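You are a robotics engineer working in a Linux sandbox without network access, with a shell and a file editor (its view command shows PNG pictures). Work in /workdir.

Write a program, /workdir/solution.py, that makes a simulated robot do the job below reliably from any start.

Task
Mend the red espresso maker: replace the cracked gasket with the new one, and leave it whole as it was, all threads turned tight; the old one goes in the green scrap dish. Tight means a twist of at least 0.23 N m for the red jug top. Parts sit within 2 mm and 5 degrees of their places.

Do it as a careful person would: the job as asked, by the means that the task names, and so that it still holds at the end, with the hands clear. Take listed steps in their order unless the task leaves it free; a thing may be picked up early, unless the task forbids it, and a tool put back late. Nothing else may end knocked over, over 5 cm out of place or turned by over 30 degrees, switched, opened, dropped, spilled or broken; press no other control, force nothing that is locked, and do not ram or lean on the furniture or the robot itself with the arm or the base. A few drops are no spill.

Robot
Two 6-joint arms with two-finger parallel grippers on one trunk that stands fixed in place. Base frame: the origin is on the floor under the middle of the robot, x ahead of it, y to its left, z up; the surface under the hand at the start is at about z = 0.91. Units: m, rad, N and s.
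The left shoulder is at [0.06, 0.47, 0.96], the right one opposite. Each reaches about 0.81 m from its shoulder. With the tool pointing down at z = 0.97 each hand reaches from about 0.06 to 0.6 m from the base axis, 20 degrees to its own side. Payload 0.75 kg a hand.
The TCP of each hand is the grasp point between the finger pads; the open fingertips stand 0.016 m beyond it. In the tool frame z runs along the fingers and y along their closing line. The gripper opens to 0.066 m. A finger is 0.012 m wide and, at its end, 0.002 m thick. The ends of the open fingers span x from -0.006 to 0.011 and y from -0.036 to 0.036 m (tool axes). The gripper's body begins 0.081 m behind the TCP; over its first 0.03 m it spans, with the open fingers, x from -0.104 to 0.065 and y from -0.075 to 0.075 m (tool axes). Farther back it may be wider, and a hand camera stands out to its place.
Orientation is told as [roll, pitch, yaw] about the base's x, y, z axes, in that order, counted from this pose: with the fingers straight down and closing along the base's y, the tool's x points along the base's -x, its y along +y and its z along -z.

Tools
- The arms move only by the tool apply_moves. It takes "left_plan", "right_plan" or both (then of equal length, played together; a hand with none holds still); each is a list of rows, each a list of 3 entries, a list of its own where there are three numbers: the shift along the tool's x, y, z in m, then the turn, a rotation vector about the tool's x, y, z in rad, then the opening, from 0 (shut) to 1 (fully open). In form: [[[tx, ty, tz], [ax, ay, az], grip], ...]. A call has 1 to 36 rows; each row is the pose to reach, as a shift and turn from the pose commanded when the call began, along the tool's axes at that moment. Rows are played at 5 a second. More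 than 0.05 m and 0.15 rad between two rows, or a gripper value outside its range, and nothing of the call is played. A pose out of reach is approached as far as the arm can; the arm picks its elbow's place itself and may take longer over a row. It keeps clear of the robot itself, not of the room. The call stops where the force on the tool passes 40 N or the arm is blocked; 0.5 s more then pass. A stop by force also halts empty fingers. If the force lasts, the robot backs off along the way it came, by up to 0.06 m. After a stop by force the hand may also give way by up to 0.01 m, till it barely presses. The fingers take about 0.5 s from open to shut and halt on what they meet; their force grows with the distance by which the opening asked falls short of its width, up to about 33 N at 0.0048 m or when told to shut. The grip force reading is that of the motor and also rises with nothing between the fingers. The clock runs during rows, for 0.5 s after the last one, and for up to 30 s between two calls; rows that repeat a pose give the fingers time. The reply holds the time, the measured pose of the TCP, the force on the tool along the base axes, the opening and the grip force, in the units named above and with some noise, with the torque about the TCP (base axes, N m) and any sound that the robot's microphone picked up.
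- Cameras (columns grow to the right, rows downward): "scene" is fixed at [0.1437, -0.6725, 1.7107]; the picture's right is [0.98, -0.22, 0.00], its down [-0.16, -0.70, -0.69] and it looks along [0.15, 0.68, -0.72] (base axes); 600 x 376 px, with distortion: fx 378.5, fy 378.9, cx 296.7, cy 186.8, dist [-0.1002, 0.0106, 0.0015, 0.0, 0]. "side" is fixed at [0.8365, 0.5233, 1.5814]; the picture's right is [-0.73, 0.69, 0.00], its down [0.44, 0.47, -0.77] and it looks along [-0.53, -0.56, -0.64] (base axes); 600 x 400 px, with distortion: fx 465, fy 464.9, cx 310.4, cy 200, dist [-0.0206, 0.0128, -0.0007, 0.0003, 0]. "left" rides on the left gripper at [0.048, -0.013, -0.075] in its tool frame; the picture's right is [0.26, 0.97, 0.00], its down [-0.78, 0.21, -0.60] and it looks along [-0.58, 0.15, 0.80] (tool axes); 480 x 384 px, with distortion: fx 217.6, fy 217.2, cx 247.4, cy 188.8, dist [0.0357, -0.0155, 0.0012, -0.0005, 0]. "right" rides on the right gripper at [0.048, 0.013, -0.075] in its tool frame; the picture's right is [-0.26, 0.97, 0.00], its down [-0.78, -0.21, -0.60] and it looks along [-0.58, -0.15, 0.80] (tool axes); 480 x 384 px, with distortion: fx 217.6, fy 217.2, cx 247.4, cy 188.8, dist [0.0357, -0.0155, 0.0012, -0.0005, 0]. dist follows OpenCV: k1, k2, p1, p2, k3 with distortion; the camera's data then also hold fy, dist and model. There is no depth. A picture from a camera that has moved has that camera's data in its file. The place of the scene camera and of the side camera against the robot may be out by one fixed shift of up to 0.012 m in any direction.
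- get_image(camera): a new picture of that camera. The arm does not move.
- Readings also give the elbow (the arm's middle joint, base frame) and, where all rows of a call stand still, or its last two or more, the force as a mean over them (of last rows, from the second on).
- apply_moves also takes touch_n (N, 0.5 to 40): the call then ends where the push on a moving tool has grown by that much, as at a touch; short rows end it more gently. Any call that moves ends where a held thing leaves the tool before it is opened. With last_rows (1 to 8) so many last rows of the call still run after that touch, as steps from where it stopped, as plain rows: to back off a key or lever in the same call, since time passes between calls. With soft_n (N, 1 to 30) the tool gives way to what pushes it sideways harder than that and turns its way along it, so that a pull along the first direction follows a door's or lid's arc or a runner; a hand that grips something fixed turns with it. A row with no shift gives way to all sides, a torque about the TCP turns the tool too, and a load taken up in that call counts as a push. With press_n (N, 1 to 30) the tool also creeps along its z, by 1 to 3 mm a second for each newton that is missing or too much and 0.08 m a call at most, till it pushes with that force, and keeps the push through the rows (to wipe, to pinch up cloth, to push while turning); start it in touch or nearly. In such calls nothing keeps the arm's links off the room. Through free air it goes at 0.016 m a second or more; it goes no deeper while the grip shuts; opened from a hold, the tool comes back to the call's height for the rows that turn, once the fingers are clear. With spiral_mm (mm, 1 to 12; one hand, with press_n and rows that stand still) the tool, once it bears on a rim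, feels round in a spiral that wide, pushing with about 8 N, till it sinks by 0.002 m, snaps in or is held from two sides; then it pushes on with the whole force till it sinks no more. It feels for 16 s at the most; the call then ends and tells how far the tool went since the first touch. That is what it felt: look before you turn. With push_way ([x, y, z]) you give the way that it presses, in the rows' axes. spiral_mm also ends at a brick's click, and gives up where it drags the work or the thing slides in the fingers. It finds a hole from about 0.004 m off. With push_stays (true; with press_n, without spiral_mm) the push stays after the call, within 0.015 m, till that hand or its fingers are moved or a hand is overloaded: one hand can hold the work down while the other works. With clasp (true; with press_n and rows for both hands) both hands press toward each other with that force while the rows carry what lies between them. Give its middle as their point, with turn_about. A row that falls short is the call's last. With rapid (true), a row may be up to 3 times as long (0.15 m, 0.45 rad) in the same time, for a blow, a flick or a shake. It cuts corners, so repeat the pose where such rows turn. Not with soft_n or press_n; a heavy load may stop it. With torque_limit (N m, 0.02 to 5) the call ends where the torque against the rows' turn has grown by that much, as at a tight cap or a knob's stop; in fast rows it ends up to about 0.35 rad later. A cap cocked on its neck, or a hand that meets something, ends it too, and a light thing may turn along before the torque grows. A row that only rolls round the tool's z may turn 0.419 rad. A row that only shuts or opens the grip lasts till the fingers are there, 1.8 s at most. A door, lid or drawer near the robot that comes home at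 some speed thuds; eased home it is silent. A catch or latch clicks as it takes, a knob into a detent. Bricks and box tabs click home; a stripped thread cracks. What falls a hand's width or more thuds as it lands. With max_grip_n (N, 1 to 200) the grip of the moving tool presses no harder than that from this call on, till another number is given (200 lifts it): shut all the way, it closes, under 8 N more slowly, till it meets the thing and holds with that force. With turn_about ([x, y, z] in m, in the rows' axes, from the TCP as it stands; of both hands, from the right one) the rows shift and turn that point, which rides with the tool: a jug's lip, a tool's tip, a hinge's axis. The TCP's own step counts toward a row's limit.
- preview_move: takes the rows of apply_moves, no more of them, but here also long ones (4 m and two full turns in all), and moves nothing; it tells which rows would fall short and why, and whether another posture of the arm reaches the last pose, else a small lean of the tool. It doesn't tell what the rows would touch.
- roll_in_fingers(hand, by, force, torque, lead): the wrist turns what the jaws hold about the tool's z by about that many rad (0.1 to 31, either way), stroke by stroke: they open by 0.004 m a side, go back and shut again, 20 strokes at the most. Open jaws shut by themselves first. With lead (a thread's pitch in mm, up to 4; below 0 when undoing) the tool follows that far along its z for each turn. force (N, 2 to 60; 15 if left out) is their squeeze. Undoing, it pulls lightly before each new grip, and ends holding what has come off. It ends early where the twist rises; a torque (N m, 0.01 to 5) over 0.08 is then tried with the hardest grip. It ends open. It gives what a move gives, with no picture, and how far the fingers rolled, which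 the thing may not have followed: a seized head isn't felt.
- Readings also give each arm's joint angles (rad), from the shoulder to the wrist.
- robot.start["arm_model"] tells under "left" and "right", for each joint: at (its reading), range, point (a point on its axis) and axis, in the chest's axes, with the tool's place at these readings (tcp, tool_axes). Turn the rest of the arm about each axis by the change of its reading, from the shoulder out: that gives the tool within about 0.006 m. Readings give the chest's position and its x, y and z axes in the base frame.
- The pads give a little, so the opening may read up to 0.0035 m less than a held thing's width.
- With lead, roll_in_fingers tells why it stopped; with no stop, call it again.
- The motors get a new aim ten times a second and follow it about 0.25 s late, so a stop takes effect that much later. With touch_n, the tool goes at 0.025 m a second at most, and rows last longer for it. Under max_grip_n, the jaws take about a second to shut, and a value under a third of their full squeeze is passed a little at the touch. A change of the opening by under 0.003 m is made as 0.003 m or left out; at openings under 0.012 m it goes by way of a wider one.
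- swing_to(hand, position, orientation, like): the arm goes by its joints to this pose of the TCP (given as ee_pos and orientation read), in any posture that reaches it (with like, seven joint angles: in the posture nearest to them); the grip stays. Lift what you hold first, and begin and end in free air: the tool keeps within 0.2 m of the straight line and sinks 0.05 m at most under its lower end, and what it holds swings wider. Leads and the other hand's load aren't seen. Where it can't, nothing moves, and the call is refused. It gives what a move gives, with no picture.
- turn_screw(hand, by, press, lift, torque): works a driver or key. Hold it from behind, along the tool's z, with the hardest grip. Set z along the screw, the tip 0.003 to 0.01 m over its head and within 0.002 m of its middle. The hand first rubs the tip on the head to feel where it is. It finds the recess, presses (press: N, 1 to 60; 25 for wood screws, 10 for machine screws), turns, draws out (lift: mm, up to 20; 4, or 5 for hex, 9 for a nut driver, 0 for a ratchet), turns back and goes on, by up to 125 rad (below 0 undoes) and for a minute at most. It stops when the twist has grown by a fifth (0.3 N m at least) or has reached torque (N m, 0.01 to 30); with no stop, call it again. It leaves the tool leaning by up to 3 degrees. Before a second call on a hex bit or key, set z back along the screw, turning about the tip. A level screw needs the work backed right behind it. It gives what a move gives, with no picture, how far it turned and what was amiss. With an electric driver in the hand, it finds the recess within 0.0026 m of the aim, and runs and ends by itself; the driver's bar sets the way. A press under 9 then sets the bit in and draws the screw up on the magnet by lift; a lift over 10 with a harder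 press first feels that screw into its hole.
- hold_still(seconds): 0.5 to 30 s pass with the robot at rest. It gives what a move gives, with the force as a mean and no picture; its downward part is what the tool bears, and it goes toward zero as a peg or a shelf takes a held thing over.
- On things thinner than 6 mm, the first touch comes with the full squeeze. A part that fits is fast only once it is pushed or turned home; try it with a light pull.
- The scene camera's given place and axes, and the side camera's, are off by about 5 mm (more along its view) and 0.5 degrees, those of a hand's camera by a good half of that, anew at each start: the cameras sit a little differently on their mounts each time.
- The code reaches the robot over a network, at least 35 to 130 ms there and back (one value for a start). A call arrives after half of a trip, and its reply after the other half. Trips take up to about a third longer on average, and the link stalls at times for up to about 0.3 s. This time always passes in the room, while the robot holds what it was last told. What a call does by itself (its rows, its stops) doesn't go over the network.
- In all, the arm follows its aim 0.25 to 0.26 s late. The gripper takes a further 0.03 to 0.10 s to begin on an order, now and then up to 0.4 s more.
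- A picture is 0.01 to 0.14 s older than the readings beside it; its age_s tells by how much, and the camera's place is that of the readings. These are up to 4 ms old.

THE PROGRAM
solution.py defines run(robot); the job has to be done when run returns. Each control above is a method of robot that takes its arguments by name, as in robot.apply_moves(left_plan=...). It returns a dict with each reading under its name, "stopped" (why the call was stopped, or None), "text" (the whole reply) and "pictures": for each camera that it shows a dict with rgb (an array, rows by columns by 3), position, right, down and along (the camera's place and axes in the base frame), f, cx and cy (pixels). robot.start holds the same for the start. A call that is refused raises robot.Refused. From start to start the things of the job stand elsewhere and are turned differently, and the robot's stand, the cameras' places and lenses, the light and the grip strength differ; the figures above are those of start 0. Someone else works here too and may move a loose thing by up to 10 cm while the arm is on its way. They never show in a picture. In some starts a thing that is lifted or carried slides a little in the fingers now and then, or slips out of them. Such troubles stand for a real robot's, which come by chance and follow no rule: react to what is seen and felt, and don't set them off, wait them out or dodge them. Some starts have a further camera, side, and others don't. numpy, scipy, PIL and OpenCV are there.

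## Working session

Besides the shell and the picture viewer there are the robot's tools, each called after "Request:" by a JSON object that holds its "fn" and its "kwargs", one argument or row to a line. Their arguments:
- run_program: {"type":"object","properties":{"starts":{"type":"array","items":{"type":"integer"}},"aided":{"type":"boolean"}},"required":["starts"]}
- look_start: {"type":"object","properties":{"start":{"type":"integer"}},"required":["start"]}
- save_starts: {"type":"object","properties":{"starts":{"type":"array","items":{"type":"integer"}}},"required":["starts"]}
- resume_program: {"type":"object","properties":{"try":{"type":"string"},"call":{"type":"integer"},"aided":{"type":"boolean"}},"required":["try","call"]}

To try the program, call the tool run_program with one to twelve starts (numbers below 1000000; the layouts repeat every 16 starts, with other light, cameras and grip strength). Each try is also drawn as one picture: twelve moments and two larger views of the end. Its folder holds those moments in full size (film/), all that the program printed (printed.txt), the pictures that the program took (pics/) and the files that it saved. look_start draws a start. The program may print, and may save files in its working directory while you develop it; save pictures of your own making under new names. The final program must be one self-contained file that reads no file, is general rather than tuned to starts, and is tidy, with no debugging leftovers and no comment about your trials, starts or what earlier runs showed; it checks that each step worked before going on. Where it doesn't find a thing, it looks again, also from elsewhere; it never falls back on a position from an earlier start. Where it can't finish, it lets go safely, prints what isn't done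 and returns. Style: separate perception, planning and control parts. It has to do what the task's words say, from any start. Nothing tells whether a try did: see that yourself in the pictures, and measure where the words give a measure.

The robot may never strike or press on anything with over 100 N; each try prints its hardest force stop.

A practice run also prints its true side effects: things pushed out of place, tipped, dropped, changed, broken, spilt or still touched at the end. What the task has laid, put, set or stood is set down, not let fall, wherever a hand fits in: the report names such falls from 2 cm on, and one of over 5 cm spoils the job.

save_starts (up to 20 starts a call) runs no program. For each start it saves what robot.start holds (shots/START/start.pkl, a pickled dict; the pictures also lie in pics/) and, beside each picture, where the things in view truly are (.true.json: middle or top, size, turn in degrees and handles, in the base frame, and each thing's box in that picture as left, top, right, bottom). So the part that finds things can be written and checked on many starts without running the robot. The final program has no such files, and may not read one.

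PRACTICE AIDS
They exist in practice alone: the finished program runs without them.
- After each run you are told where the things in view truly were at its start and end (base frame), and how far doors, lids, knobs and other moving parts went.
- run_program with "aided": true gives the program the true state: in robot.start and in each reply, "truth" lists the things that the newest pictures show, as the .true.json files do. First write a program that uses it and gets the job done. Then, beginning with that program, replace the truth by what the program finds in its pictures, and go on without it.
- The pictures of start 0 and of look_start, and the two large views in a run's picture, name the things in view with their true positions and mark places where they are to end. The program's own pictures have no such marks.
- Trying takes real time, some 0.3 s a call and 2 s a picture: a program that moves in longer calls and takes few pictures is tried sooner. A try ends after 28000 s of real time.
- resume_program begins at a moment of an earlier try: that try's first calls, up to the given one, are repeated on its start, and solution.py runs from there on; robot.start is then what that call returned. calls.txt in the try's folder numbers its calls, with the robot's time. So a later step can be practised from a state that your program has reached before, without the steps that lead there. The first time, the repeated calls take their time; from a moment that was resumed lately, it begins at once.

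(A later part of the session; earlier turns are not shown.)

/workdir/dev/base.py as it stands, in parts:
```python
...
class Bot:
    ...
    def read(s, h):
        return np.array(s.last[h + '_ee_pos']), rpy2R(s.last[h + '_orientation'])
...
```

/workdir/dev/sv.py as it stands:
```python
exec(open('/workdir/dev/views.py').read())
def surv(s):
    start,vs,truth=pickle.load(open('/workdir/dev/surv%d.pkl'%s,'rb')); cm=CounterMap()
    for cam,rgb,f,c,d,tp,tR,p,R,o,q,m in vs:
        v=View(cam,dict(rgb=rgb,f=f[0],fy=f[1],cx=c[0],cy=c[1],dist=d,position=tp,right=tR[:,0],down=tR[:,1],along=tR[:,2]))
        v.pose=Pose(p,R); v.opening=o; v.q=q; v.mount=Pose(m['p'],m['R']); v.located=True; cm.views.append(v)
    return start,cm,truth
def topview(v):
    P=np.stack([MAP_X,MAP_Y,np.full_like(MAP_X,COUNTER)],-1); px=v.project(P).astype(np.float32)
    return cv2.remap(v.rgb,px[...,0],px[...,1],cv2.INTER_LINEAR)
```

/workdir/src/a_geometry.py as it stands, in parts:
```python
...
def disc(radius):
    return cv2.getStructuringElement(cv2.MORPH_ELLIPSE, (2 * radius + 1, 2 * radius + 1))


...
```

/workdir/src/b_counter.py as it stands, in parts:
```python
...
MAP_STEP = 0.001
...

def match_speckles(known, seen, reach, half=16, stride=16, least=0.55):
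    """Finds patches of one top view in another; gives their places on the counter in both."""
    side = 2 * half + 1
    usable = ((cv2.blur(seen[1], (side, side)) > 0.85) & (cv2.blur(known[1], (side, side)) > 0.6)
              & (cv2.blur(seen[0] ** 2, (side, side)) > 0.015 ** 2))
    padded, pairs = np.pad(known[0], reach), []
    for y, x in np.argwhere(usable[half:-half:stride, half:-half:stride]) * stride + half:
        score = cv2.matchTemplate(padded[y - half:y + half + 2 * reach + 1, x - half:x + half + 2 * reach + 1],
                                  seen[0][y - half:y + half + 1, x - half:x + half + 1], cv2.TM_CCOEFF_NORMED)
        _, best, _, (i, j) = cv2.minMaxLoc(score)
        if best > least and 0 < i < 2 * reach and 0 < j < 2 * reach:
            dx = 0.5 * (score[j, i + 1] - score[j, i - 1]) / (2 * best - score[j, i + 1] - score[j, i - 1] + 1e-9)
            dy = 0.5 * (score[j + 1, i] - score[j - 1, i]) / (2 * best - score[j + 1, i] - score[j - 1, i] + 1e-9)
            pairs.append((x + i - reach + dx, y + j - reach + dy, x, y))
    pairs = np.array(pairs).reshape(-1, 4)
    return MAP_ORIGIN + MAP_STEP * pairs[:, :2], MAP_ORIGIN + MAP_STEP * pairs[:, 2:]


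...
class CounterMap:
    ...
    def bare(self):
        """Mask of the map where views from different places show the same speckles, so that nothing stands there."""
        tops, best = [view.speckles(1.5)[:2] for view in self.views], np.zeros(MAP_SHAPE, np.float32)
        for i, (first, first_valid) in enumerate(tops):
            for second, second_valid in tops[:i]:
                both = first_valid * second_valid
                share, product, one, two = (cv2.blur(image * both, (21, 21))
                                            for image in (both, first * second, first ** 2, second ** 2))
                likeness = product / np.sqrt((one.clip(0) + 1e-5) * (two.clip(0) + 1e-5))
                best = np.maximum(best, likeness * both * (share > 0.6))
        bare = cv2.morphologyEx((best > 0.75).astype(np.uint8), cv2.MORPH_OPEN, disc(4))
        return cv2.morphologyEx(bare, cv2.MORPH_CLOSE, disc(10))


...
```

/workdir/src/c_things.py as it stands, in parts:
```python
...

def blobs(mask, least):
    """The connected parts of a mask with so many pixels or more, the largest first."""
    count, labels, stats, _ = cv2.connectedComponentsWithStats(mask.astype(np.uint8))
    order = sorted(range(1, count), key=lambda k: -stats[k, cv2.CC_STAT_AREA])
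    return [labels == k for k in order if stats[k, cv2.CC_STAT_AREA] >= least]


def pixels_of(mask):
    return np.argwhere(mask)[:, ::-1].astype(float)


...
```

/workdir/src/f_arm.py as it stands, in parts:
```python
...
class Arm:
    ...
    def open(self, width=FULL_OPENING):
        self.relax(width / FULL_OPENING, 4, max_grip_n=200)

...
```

View /workdir/pics/m.png

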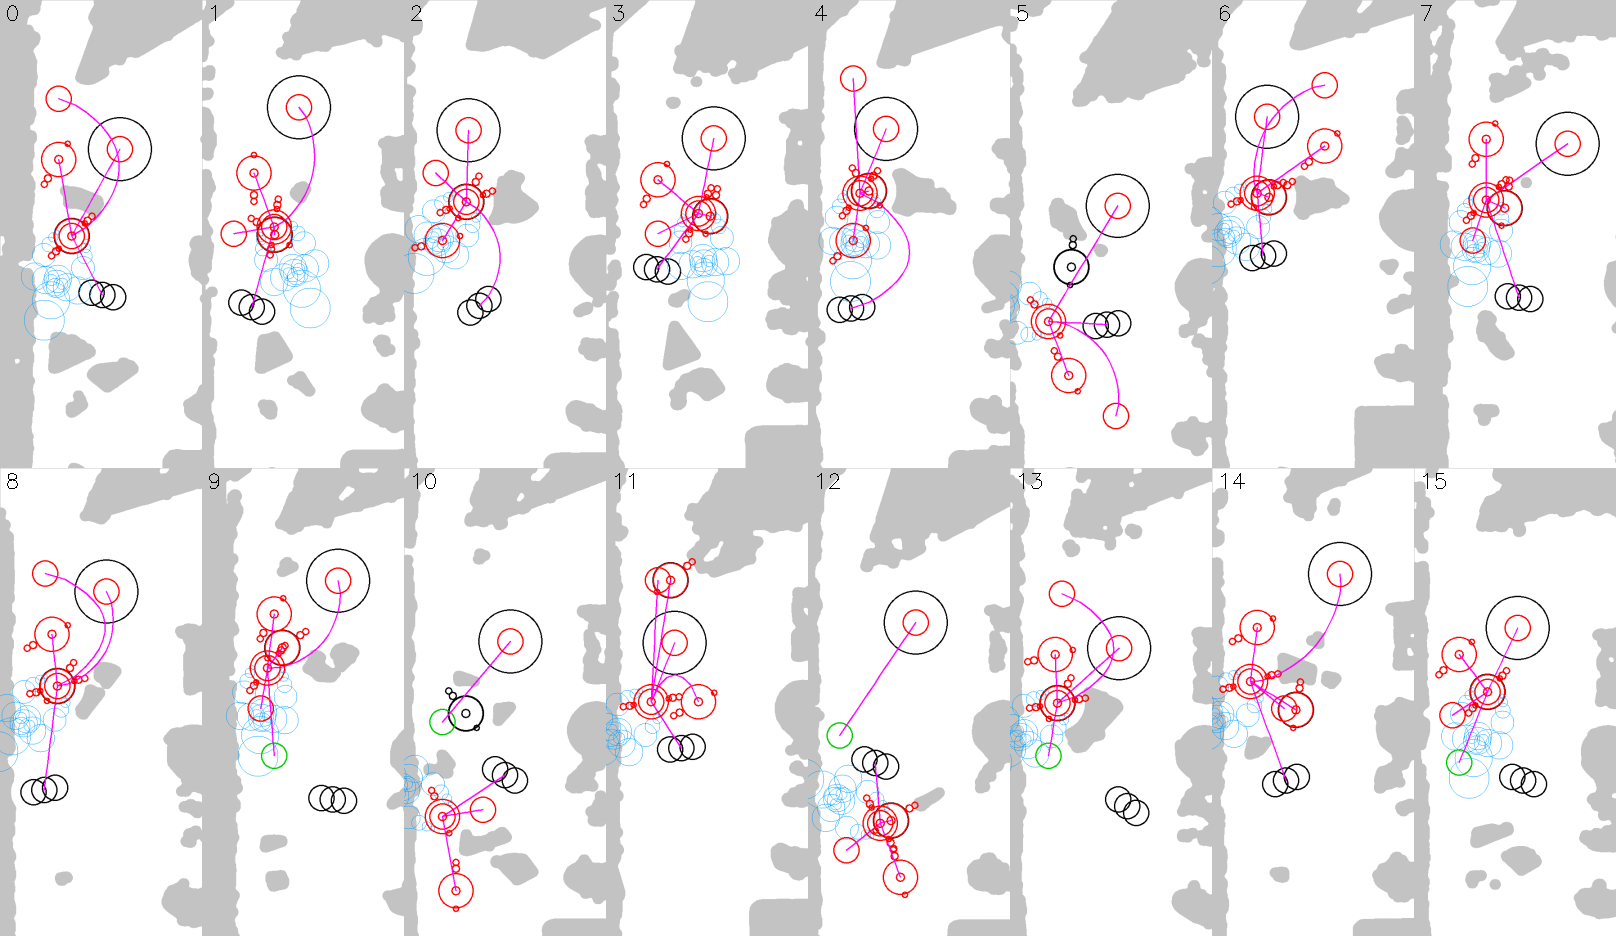

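```bash
cd /workdir; python3 - <<'E'
s=open('src/b_counter.py').read()
s=s.replace('''        """Mask of the map where views from different places show the same speckles, so that nothing stands there."""''','''        """Mask of the map where nothing stands: views from different places show the same speckles there, or it is a
        small patch amid those which some view shows speckled."""''')
s=s.replace('''        return cv2.morphologyEx(bare, cv2.MORPH_CLOSE, disc(10))
''','''        bare = cv2.morphologyEx(bare, cv2.MORPH_CLOSE, disc(10))
        speckled = np.any([valid * cv2.blur(pattern ** 2, (21, 21)) > 0.012 ** 2 for pattern, valid in tops], 0)
        for patch in blobs(bare == 0, 1):
            if patch.sum() * MAP_STEP ** 2 < 0.015 and speckled[patch].mean() > 0.85:
                bare[patch] = 1
        return bare
''')
t=open('src/c_things.py').read()
a=t.index("def blobs("); b=t.index("def pixels_of")
blobs=t[a:b]; t=t[:a]+t[b:]
s=s.replace("def match_speckles(",blobs+"def match_speckles(")
open('src/b_counter.py','w').write(s); open('src/c_things.py','w').write(t)
E
rm -f dev/world*.pkl; time python3 dev/pl.py 0 1 2 3 4 5 6 7 8 9 10 11 12 13 14 15 2>&1 | sed 's/ top [0-9]* 0.0s//g; s/pitch //g' | cut -c1-260
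```

```text
0 left move 0 turn 0 way 72 strain 0.35 0.0s
    jug: l 0.00 to (0.379,0.115) | jug: l 0.00 to (0.365,0.225) | plate: l 0.12 to (0.365,0.375) | old gasket: l 0.12 to (0.486,0.308) | new gasket: l 0.41 to (0.379,0.115) | plate: l 0.12 to (0.379,0.115) | jug: l 0.00 to (0.379,0.115) | jug: l 0.00 to (0.379
1 left move 17 turn -63 way 114 strain 0.00 0.0s
    jug: l 0.00 to (0.380,0.135) | jug: l 0.00 to (0.335,0.255) | plate: l 0.12 to (0.290,0.090) | old gasket: l 0.12 to (0.435,0.401) | new gasket: l 0.11 to (0.380,0.135) | plate: l 0.12 to (0.380,0.135) | jug: l 0.00 to (0.380,0.135) | jug: l 0.00 to (0.381
2 left move 0 turn -42 way 54 strain 0.17 0.0s
    jug: l 0.00 to (0.358,0.191) | jug: l 0.00 to (0.305,0.105) | plate: l 0.12 to (0.290,0.255) | old gasket: l 0.12 to (0.363,0.350) | new gasket: l 0.27 to (0.358,0.191) | plate: l 0.12 to (0.358,0.191) | jug: l 0.00 to (0.358,0.191) | jug: l 0.00 to (0.358
3 left move 27 turn -11 way 96 strain 0.30 0.1s
    jug: l -0.15 to (0.425,0.165) | jug: l 0.00 to (0.305,0.210) | plate: l 0.12 to (0.305,0.345) | old gasket: l 0.12 to (0.459,0.332) | new gasket: l 0.12 to (0.425,0.165) | plate: l 0.12 to (0.425,0.165) | jug: l 0.00 to (0.425,0.165) | jug: l -0.15 to (0.4
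4 left move 21 turn -74 way 84 strain 0.16 0.0s
    jug: l 0.00 to (0.335,0.210) | jug: l 0.00 to (0.320,0.105) | plate: l 0.12 to (0.320,0.465) | old gasket: l 0.12 to (0.393,0.353) | new gasket: l 0.11 to (0.335,0.210) | plate: l 0.12 to (0.335,0.210) | jug: l 0.00 to (0.335,0.210) | jug: l 0.00 to (0.355
5 right move 131 turn -136 way -18 strain 0.00 0.0s
    jug: NONE | jug: r 0.00 to (0.350,-0.195) | plate: r 0.11 to (0.290,-0.315) | old gasket: l 0.26 to (0.459,0.182) | new gasket: r 0.12 to (0.305,-0.075) | plate: r 0.11 to (0.305,-0.075) | jug: r 0.00 to (0.305,-0.075) | jug: NONE
6 left move 28 turn -12 way 54 strain 0.32 0.1s
    jug: l 0.00 to (0.320,0.210) | jug: l 0.00 to (0.440,0.255) | plate: l 0.12 to (0.395,0.150) | old gasket: l 0.12 to (0.342,0.380) | new gasket: l 0.12 to (0.320,0.210) | plate: l 0.12 to (0.320,0.210) | jug: l 0.00 to (0.320,0.210) | jug: l 0.00 to (0.346
7 left move 11 turn -40 way 72 strain 0.29 0.1s
    jug: l 0.00 to (0.410,0.180) | jug: l 0.00 to (0.395,0.315) | plate: l 0.12 to (0.350,0.105) | old gasket: l 0.12 to (0.561,0.320) | new gasket: l 0.41 to (0.410,0.180) | plate: l 0.12 to (0.410,0.180) | jug: l 0.00 to (0.410,0.180) | jug: l 0.00 to (0.421
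8 left move 0 turn 0 way 90 strain 0.20 0.0s
    jug: l 0.00 to (0.347,0.155) | jug: l 0.00 to (0.335,0.270) | plate: l 0.12 to (0.455,0.210) | old gasket: l 0.12 to (0.456,0.365) | new gasket: l 0.27 to (0.347,0.155) | plate: l 0.12 to (0.347,0.155) | jug: l 0.00 to (0.347,0.155) | jug: l 0.00 to (0.347
9 left move 35 turn 17 way 84 strain 0.00 0.0s
    jug: l 0.00 to (0.380,0.210) | jug: l 0.00 to (0.380,0.330) | plate: l 0.12 to (0.350,0.120) | old gasket: l 0.12 to (0.522,0.389) | new gasket: NONE | relay r 0.12 to (0.380,0.000) 0.0s | new gasket: l 0.11 to (0.380,0.210) | plate: l 0.12 to (0.380,0.210
10 left move 25 turn -81 way 78 strain 0.00 0.0s
    jug: l 0.00 to (0.335,0.105) | jug: l 0.00 to (0.320,0.210) | plate: l 0.12 to (0.335,0.345) | old gasket: l 0.12 to (0.456,0.254) | new gasket: l 0.41 to (0.335,0.105) | plate: l 0.12 to (0.335,0.105) | jug: l 0.00 to (0.335,0.105) | jug: l 0.00 to (0.357
11 left move 273 turn -31 way 42 strain 0.00 0.0s
    jug: l 0.00 to (0.320,0.120) | jug: l 0.00 to (0.425,0.120) | plate: l 0.12 to (0.335,0.390) | old gasket: l 0.12 to (0.372,0.251) | new gasket: l 0.12 to (0.320,0.120) | plate: l 0.12 to (0.320,0.120) | jug: l 0.00 to (0.320,0.120) | jug: l 0.00 to (0.363
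12 right move 25 turn -95 way -30 strain 0.00 0.0s
    jug: r 0.00 to (0.380,-0.150) | jug: r 0.00 to (0.425,-0.270) | plate: r 0.12 to (0.305,-0.210) | old gasket: NONE | relay r 0.12 to (0.290,0.045) 0.0s | old gasket: l 0.12 to (0.459,0.296) | new gasket: r 0.12 to (0.380,-0.150) | plate: r 0.12 to (0.380,-
13 left move 0 turn -52 way 42 strain 0.44 0.0s
    jug: l 0.00 to (0.325,0.117) | jug: l 0.00 to (0.320,0.225) | plate: l 0.12 to (0.335,0.360) | old gasket: l 0.12 to (0.462,0.239) | new gasket: NONE | relay r 0.12 to (0.305,0.000) 0.0s | new gasket: l 0.12 to (0.325,0.117) | plate: l 0.12 to (0.325,0.117
14 left move 45 turn -65 way 48 strain 0.00 0.1s
    jug: l -0.15 to (0.365,0.120) | jug: l 0.00 to (0.410,0.240) | plate: l 0.12 to (0.290,0.165) | old gasket: l 0.12 to (0.504,0.404) | new gasket: l 0.27 to (0.365,0.120) | plate: l 0.12 to (0.365,0.120) | jug: l 0.00 to (0.365,0.120) | jug: l -0.15 to (0.4
15 left move 0 turn 0 way 78 strain 0.00 0.0s
    jug: l 0.00 to (0.383,0.142) | jug: l 0.00 to (0.320,0.225) | plate: l 0.12 to (0.305,0.090) | old gasket: l 0.12 to (0.450,0.284) | new gasket: NONE | relay r 0.12 to (0.320,-0.015) 0.0s | new gasket: l 0.11 to (0.383,0.142) | plate: l 0.12 to (0.383,0.14
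real	0m43.645s
user	0m42.527s
sys	0m2.621s
```

View /workdir/pics/m.png

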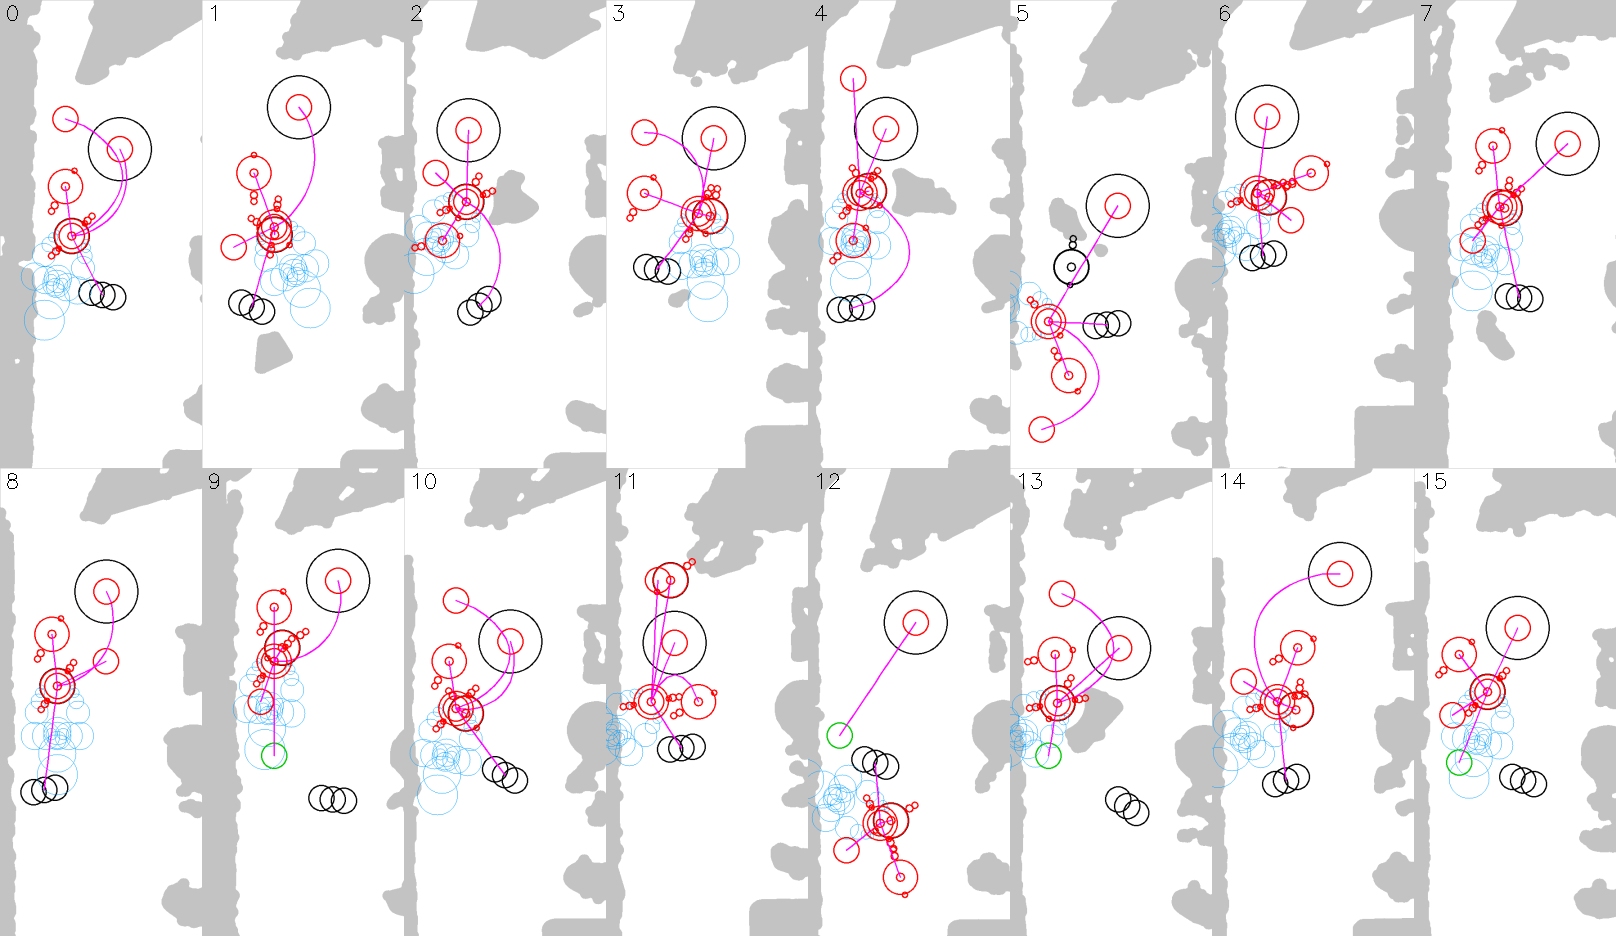

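```bash
cd /workdir; cat dev/e10.py; grep -n "" runs/028_start0/printed.txt | tail -5; ls runs/028_start0 runs/028_start0/pics | head -40; cat runs/028_start0/calls.txt | head -8 | cut -c1-200
```

```text
RESUME = ('011', 134)

STIFF = np.array([125, 280, 250, 95, 90, 11.0])
def explore(robot, seen):
    link, cm, L, R, jug = survey(robot, seen)
    def look(arm):
        before = arm.pose; v = arm.look(); seen.append(v); print('  located', v.located, v.matches, 'surprise', fmt(before.step_to(arm.pose))); robot.tr('boiler', 'jug', 'crack', 'funnel', 'basket'); return v
    az = bearing(jug.p - R.chain.shoulder) - 0.35
    Rh = tool_axes(0, -math.radians(90 - 22), az)
    def hold_pose(jug, back, up=0.0):
        return Pose(jug.p + UP * (0.036 + up) - heading(az) * back - Rh @ [0.0045, 0, 0.0165], Rh)
    q0 = R.q_for(hold_pose(jug, 0.10, 0.1), np.array([1.2, 0.1, 1.8, -1.2, 0.5, 1.2]))
    q1 = R.q_for(hold_pose(jug, 0.10, 0.1), np.array([1.2, 0.1, 1.8, 1.2, 0.5, -1.2]))
    print(q0, q1)
    R.swing(min((q0[0], q1[0]), key=lambda q: abs(q[3])))
    R.move(hold_pose(jug, 0.06, 0.0)); rep(R, 'low', R.goal); v = look(R)
    R.move(hold_pose(jug, 0.035, 0.0), 0.01); rep(R, 'near', R.goal); print(R.settle(R.goal)); rep(R, 'near', R.goal); v = look(R)
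    for back in (0.015, 0.003):
        R.move(hold_pose(jug, back, 0.0), 0.005); rep(R, 'in', R.goal); print(R.settle(R.goal)); rep(R, 'in', R.goal); v = look(R)
    R.relax(); R.relax(0.0, 4); rep(R, 'shut', R.goal); v = look(R)
    def offset(q, F, at=None):
        pose, axes, points = L.chain.links(q)
        p = pose.p if at is None else pose.outward(at)
        return np.cross(axes, p - points)[:, 2] * -F / STIFF
    def spanner(angle, roll=0.0, up=0.0):
        return jug @ Pose([0, 0, 0], turn(UP * angle)) @ Pose([0.0265, 0.0142, 0.1315 + up], tool_axes(0, 0, math.radians(39.2 + 180) - roll))
    L.move(spanner(0, 0.15, 0.06)); rep(L, 'above', L.goal); v = look(L)
    jug, size, share = fit_edges([v], jug, [.01, .01, 0, 0, 0, 0], jug_edges, (15, 8, 4, 3)); jug = handle_yaw([v], jug); print('jug', fpose(jug), size, share)
    L.move(spanner(0, 0.15, 0.022), 0.01); L.settle(L.goal); v = look(L)
    L.move(spanner(0, 0.15), 0.005); L.settle(L.goal); rep(L, 'in', L.goal); v = look(L)
    L.move(spanner(0), twist=0.04); rep(L, 'contact', L.goal); v = look(L)
    a = 0
    for k in range(14):
        step = 0.03 if k < 8 else 0.1
        path = [L.q_for(spanner(a + step * s))[0] for s in (0.33, 0.66, 1)]
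        a += step
        cs = L._led(path)
        L.play(cs + cs[-1:] * 2); rep(L, 'crank', spanner(a))
        v = look(L)
    L.move(spanner(a, 0.15), twist=0.05); L.move(spanner(a, 0.15, 0.06), 0.01); look(R)
    R.relax(1.0, 3); R.move(hold_pose(jug, 0.10, 0.02), 0.015); look(R)
    az = bearing(jug.p - L.chain.shoulder)
    sgn = np.sign(L.chain.links(L.read_q())[1][5][2])
    def roll(by, step, **k):
        n = int(abs(by) / step + 0.5); c = L.command.copy()
        why = L.play([c + [0, 0, 0, 0, 0, sgn * by * (i + 1) / n] for i in range(n)], **k)
        rep(L, 'roll %s %s' % (by, k))
        return why
    L.move(Pose(jug.p + UP * 0.195, tool_axes(0, 0, az - 1)))
    for stroke in range(5):
        Rt = tool_axes(0, 0, az - 2.7)
        if stroke: roll(-5.4, 0.4)
        L.move(Pose(jug.p + UP * 0.19, Rt)); v = look(L)
        jug, size, share = fit_edges([v], jug, [.01, .01, 0.0, 0, 0, 0], jug_edges, (15, 8, 4, 3)); print('jug', fpose(jug), size, share)
        t = {t['name']: t for t in robot.truth}; jug.p[2] = t['red jug top']['foot_top_z'][0] - 0.049
        goal = Pose(jug.p + UP * KNOB_HEIGHT - Rt @ [0.001, 0, 0.007], Rt)
        L.move(goal, 0.01, grip=0.5); print(L.settle(goal)); rep(L, 'settled', goal)
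        L.relax(); L.relax(0.0, 3); rep(L, 'shut', goal)
        q = L.read_q(); base = q - L.sag_and_band(q)[0]
        L.play([base + offset(q, 12)] * 2); rep(L, 'press', goal)
        for k in range(3):
            c = L.command.copy()
            L.play([c + [0, 0, 0, 0, 0, sgn * 1.8 * (i + 1) / 10] - offset(q, 2.0) * (i + 1) / 10 for i in range(10)]); rep(L, 'roll'); v = look(L)
        p = L.pose
        L.move(p.shifted(UP * 0.012), 0.003); rep(L, 'pull', L.goal); look(L); look(R)
        t = {t['name']: t for t in robot.truth}
        if t['two-cup boiler']['foot_top_z'][0] < 0.913:
            L.move(p.shifted(UP * 0.03), 0.005); look(L); look(R); seen.append(link.view('side')); robot.tr()
            return rest(robot, seen, link, cm, L, R, jug, look, offset, hold_pose)
        L.move(p, 0.003); L.relax(0.5, 3); L.move(p.shifted(UP * 0.03))
2:left located True 713 [-3.5 -4.  -6.6] mm [ 2.83 -5.74  0.84] deg
3:left located True 835 [ 1.   3.7 -2.5] mm [ 6.02 -2.74  0.71] deg
4:right located True 253 [-0.6 -1.5  9.1] mm [0.24 1.53 2.41] deg
5:right located True 1083 [ 3.5 -2.8 10.7] mm [-0.03  1.49  2.47] deg
6:right located True 541 [-1.7 -0.5  8.1] mm [1.08 1.19 2.4 ] deg
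runs/028_start0:
calls.txt
extra.pkl
film
film.png
log.pkl
pics
printed.txt
solution.py

runs/028_start0/pics:
000_left.json
000_left.png
000_right.json
000_right.png
000_scene.json
000_scene.png
000_side.json
000_side.png
004_left.json
004_left.png
007_left.json
007_left.png
009_left.json
009_left.png
012_right.json
012_right.png
014_right.json
014_right.png
017_right.json
017_right.png
1 1.7 s swing_to
2 2.7 s swing_to
3 4.2 s swing_to
4 4.3 s get_image
5 6.6 s swing_to
6 6.7 s get_image
7 9.3 s swing_to
8 9.4 s get_image
```

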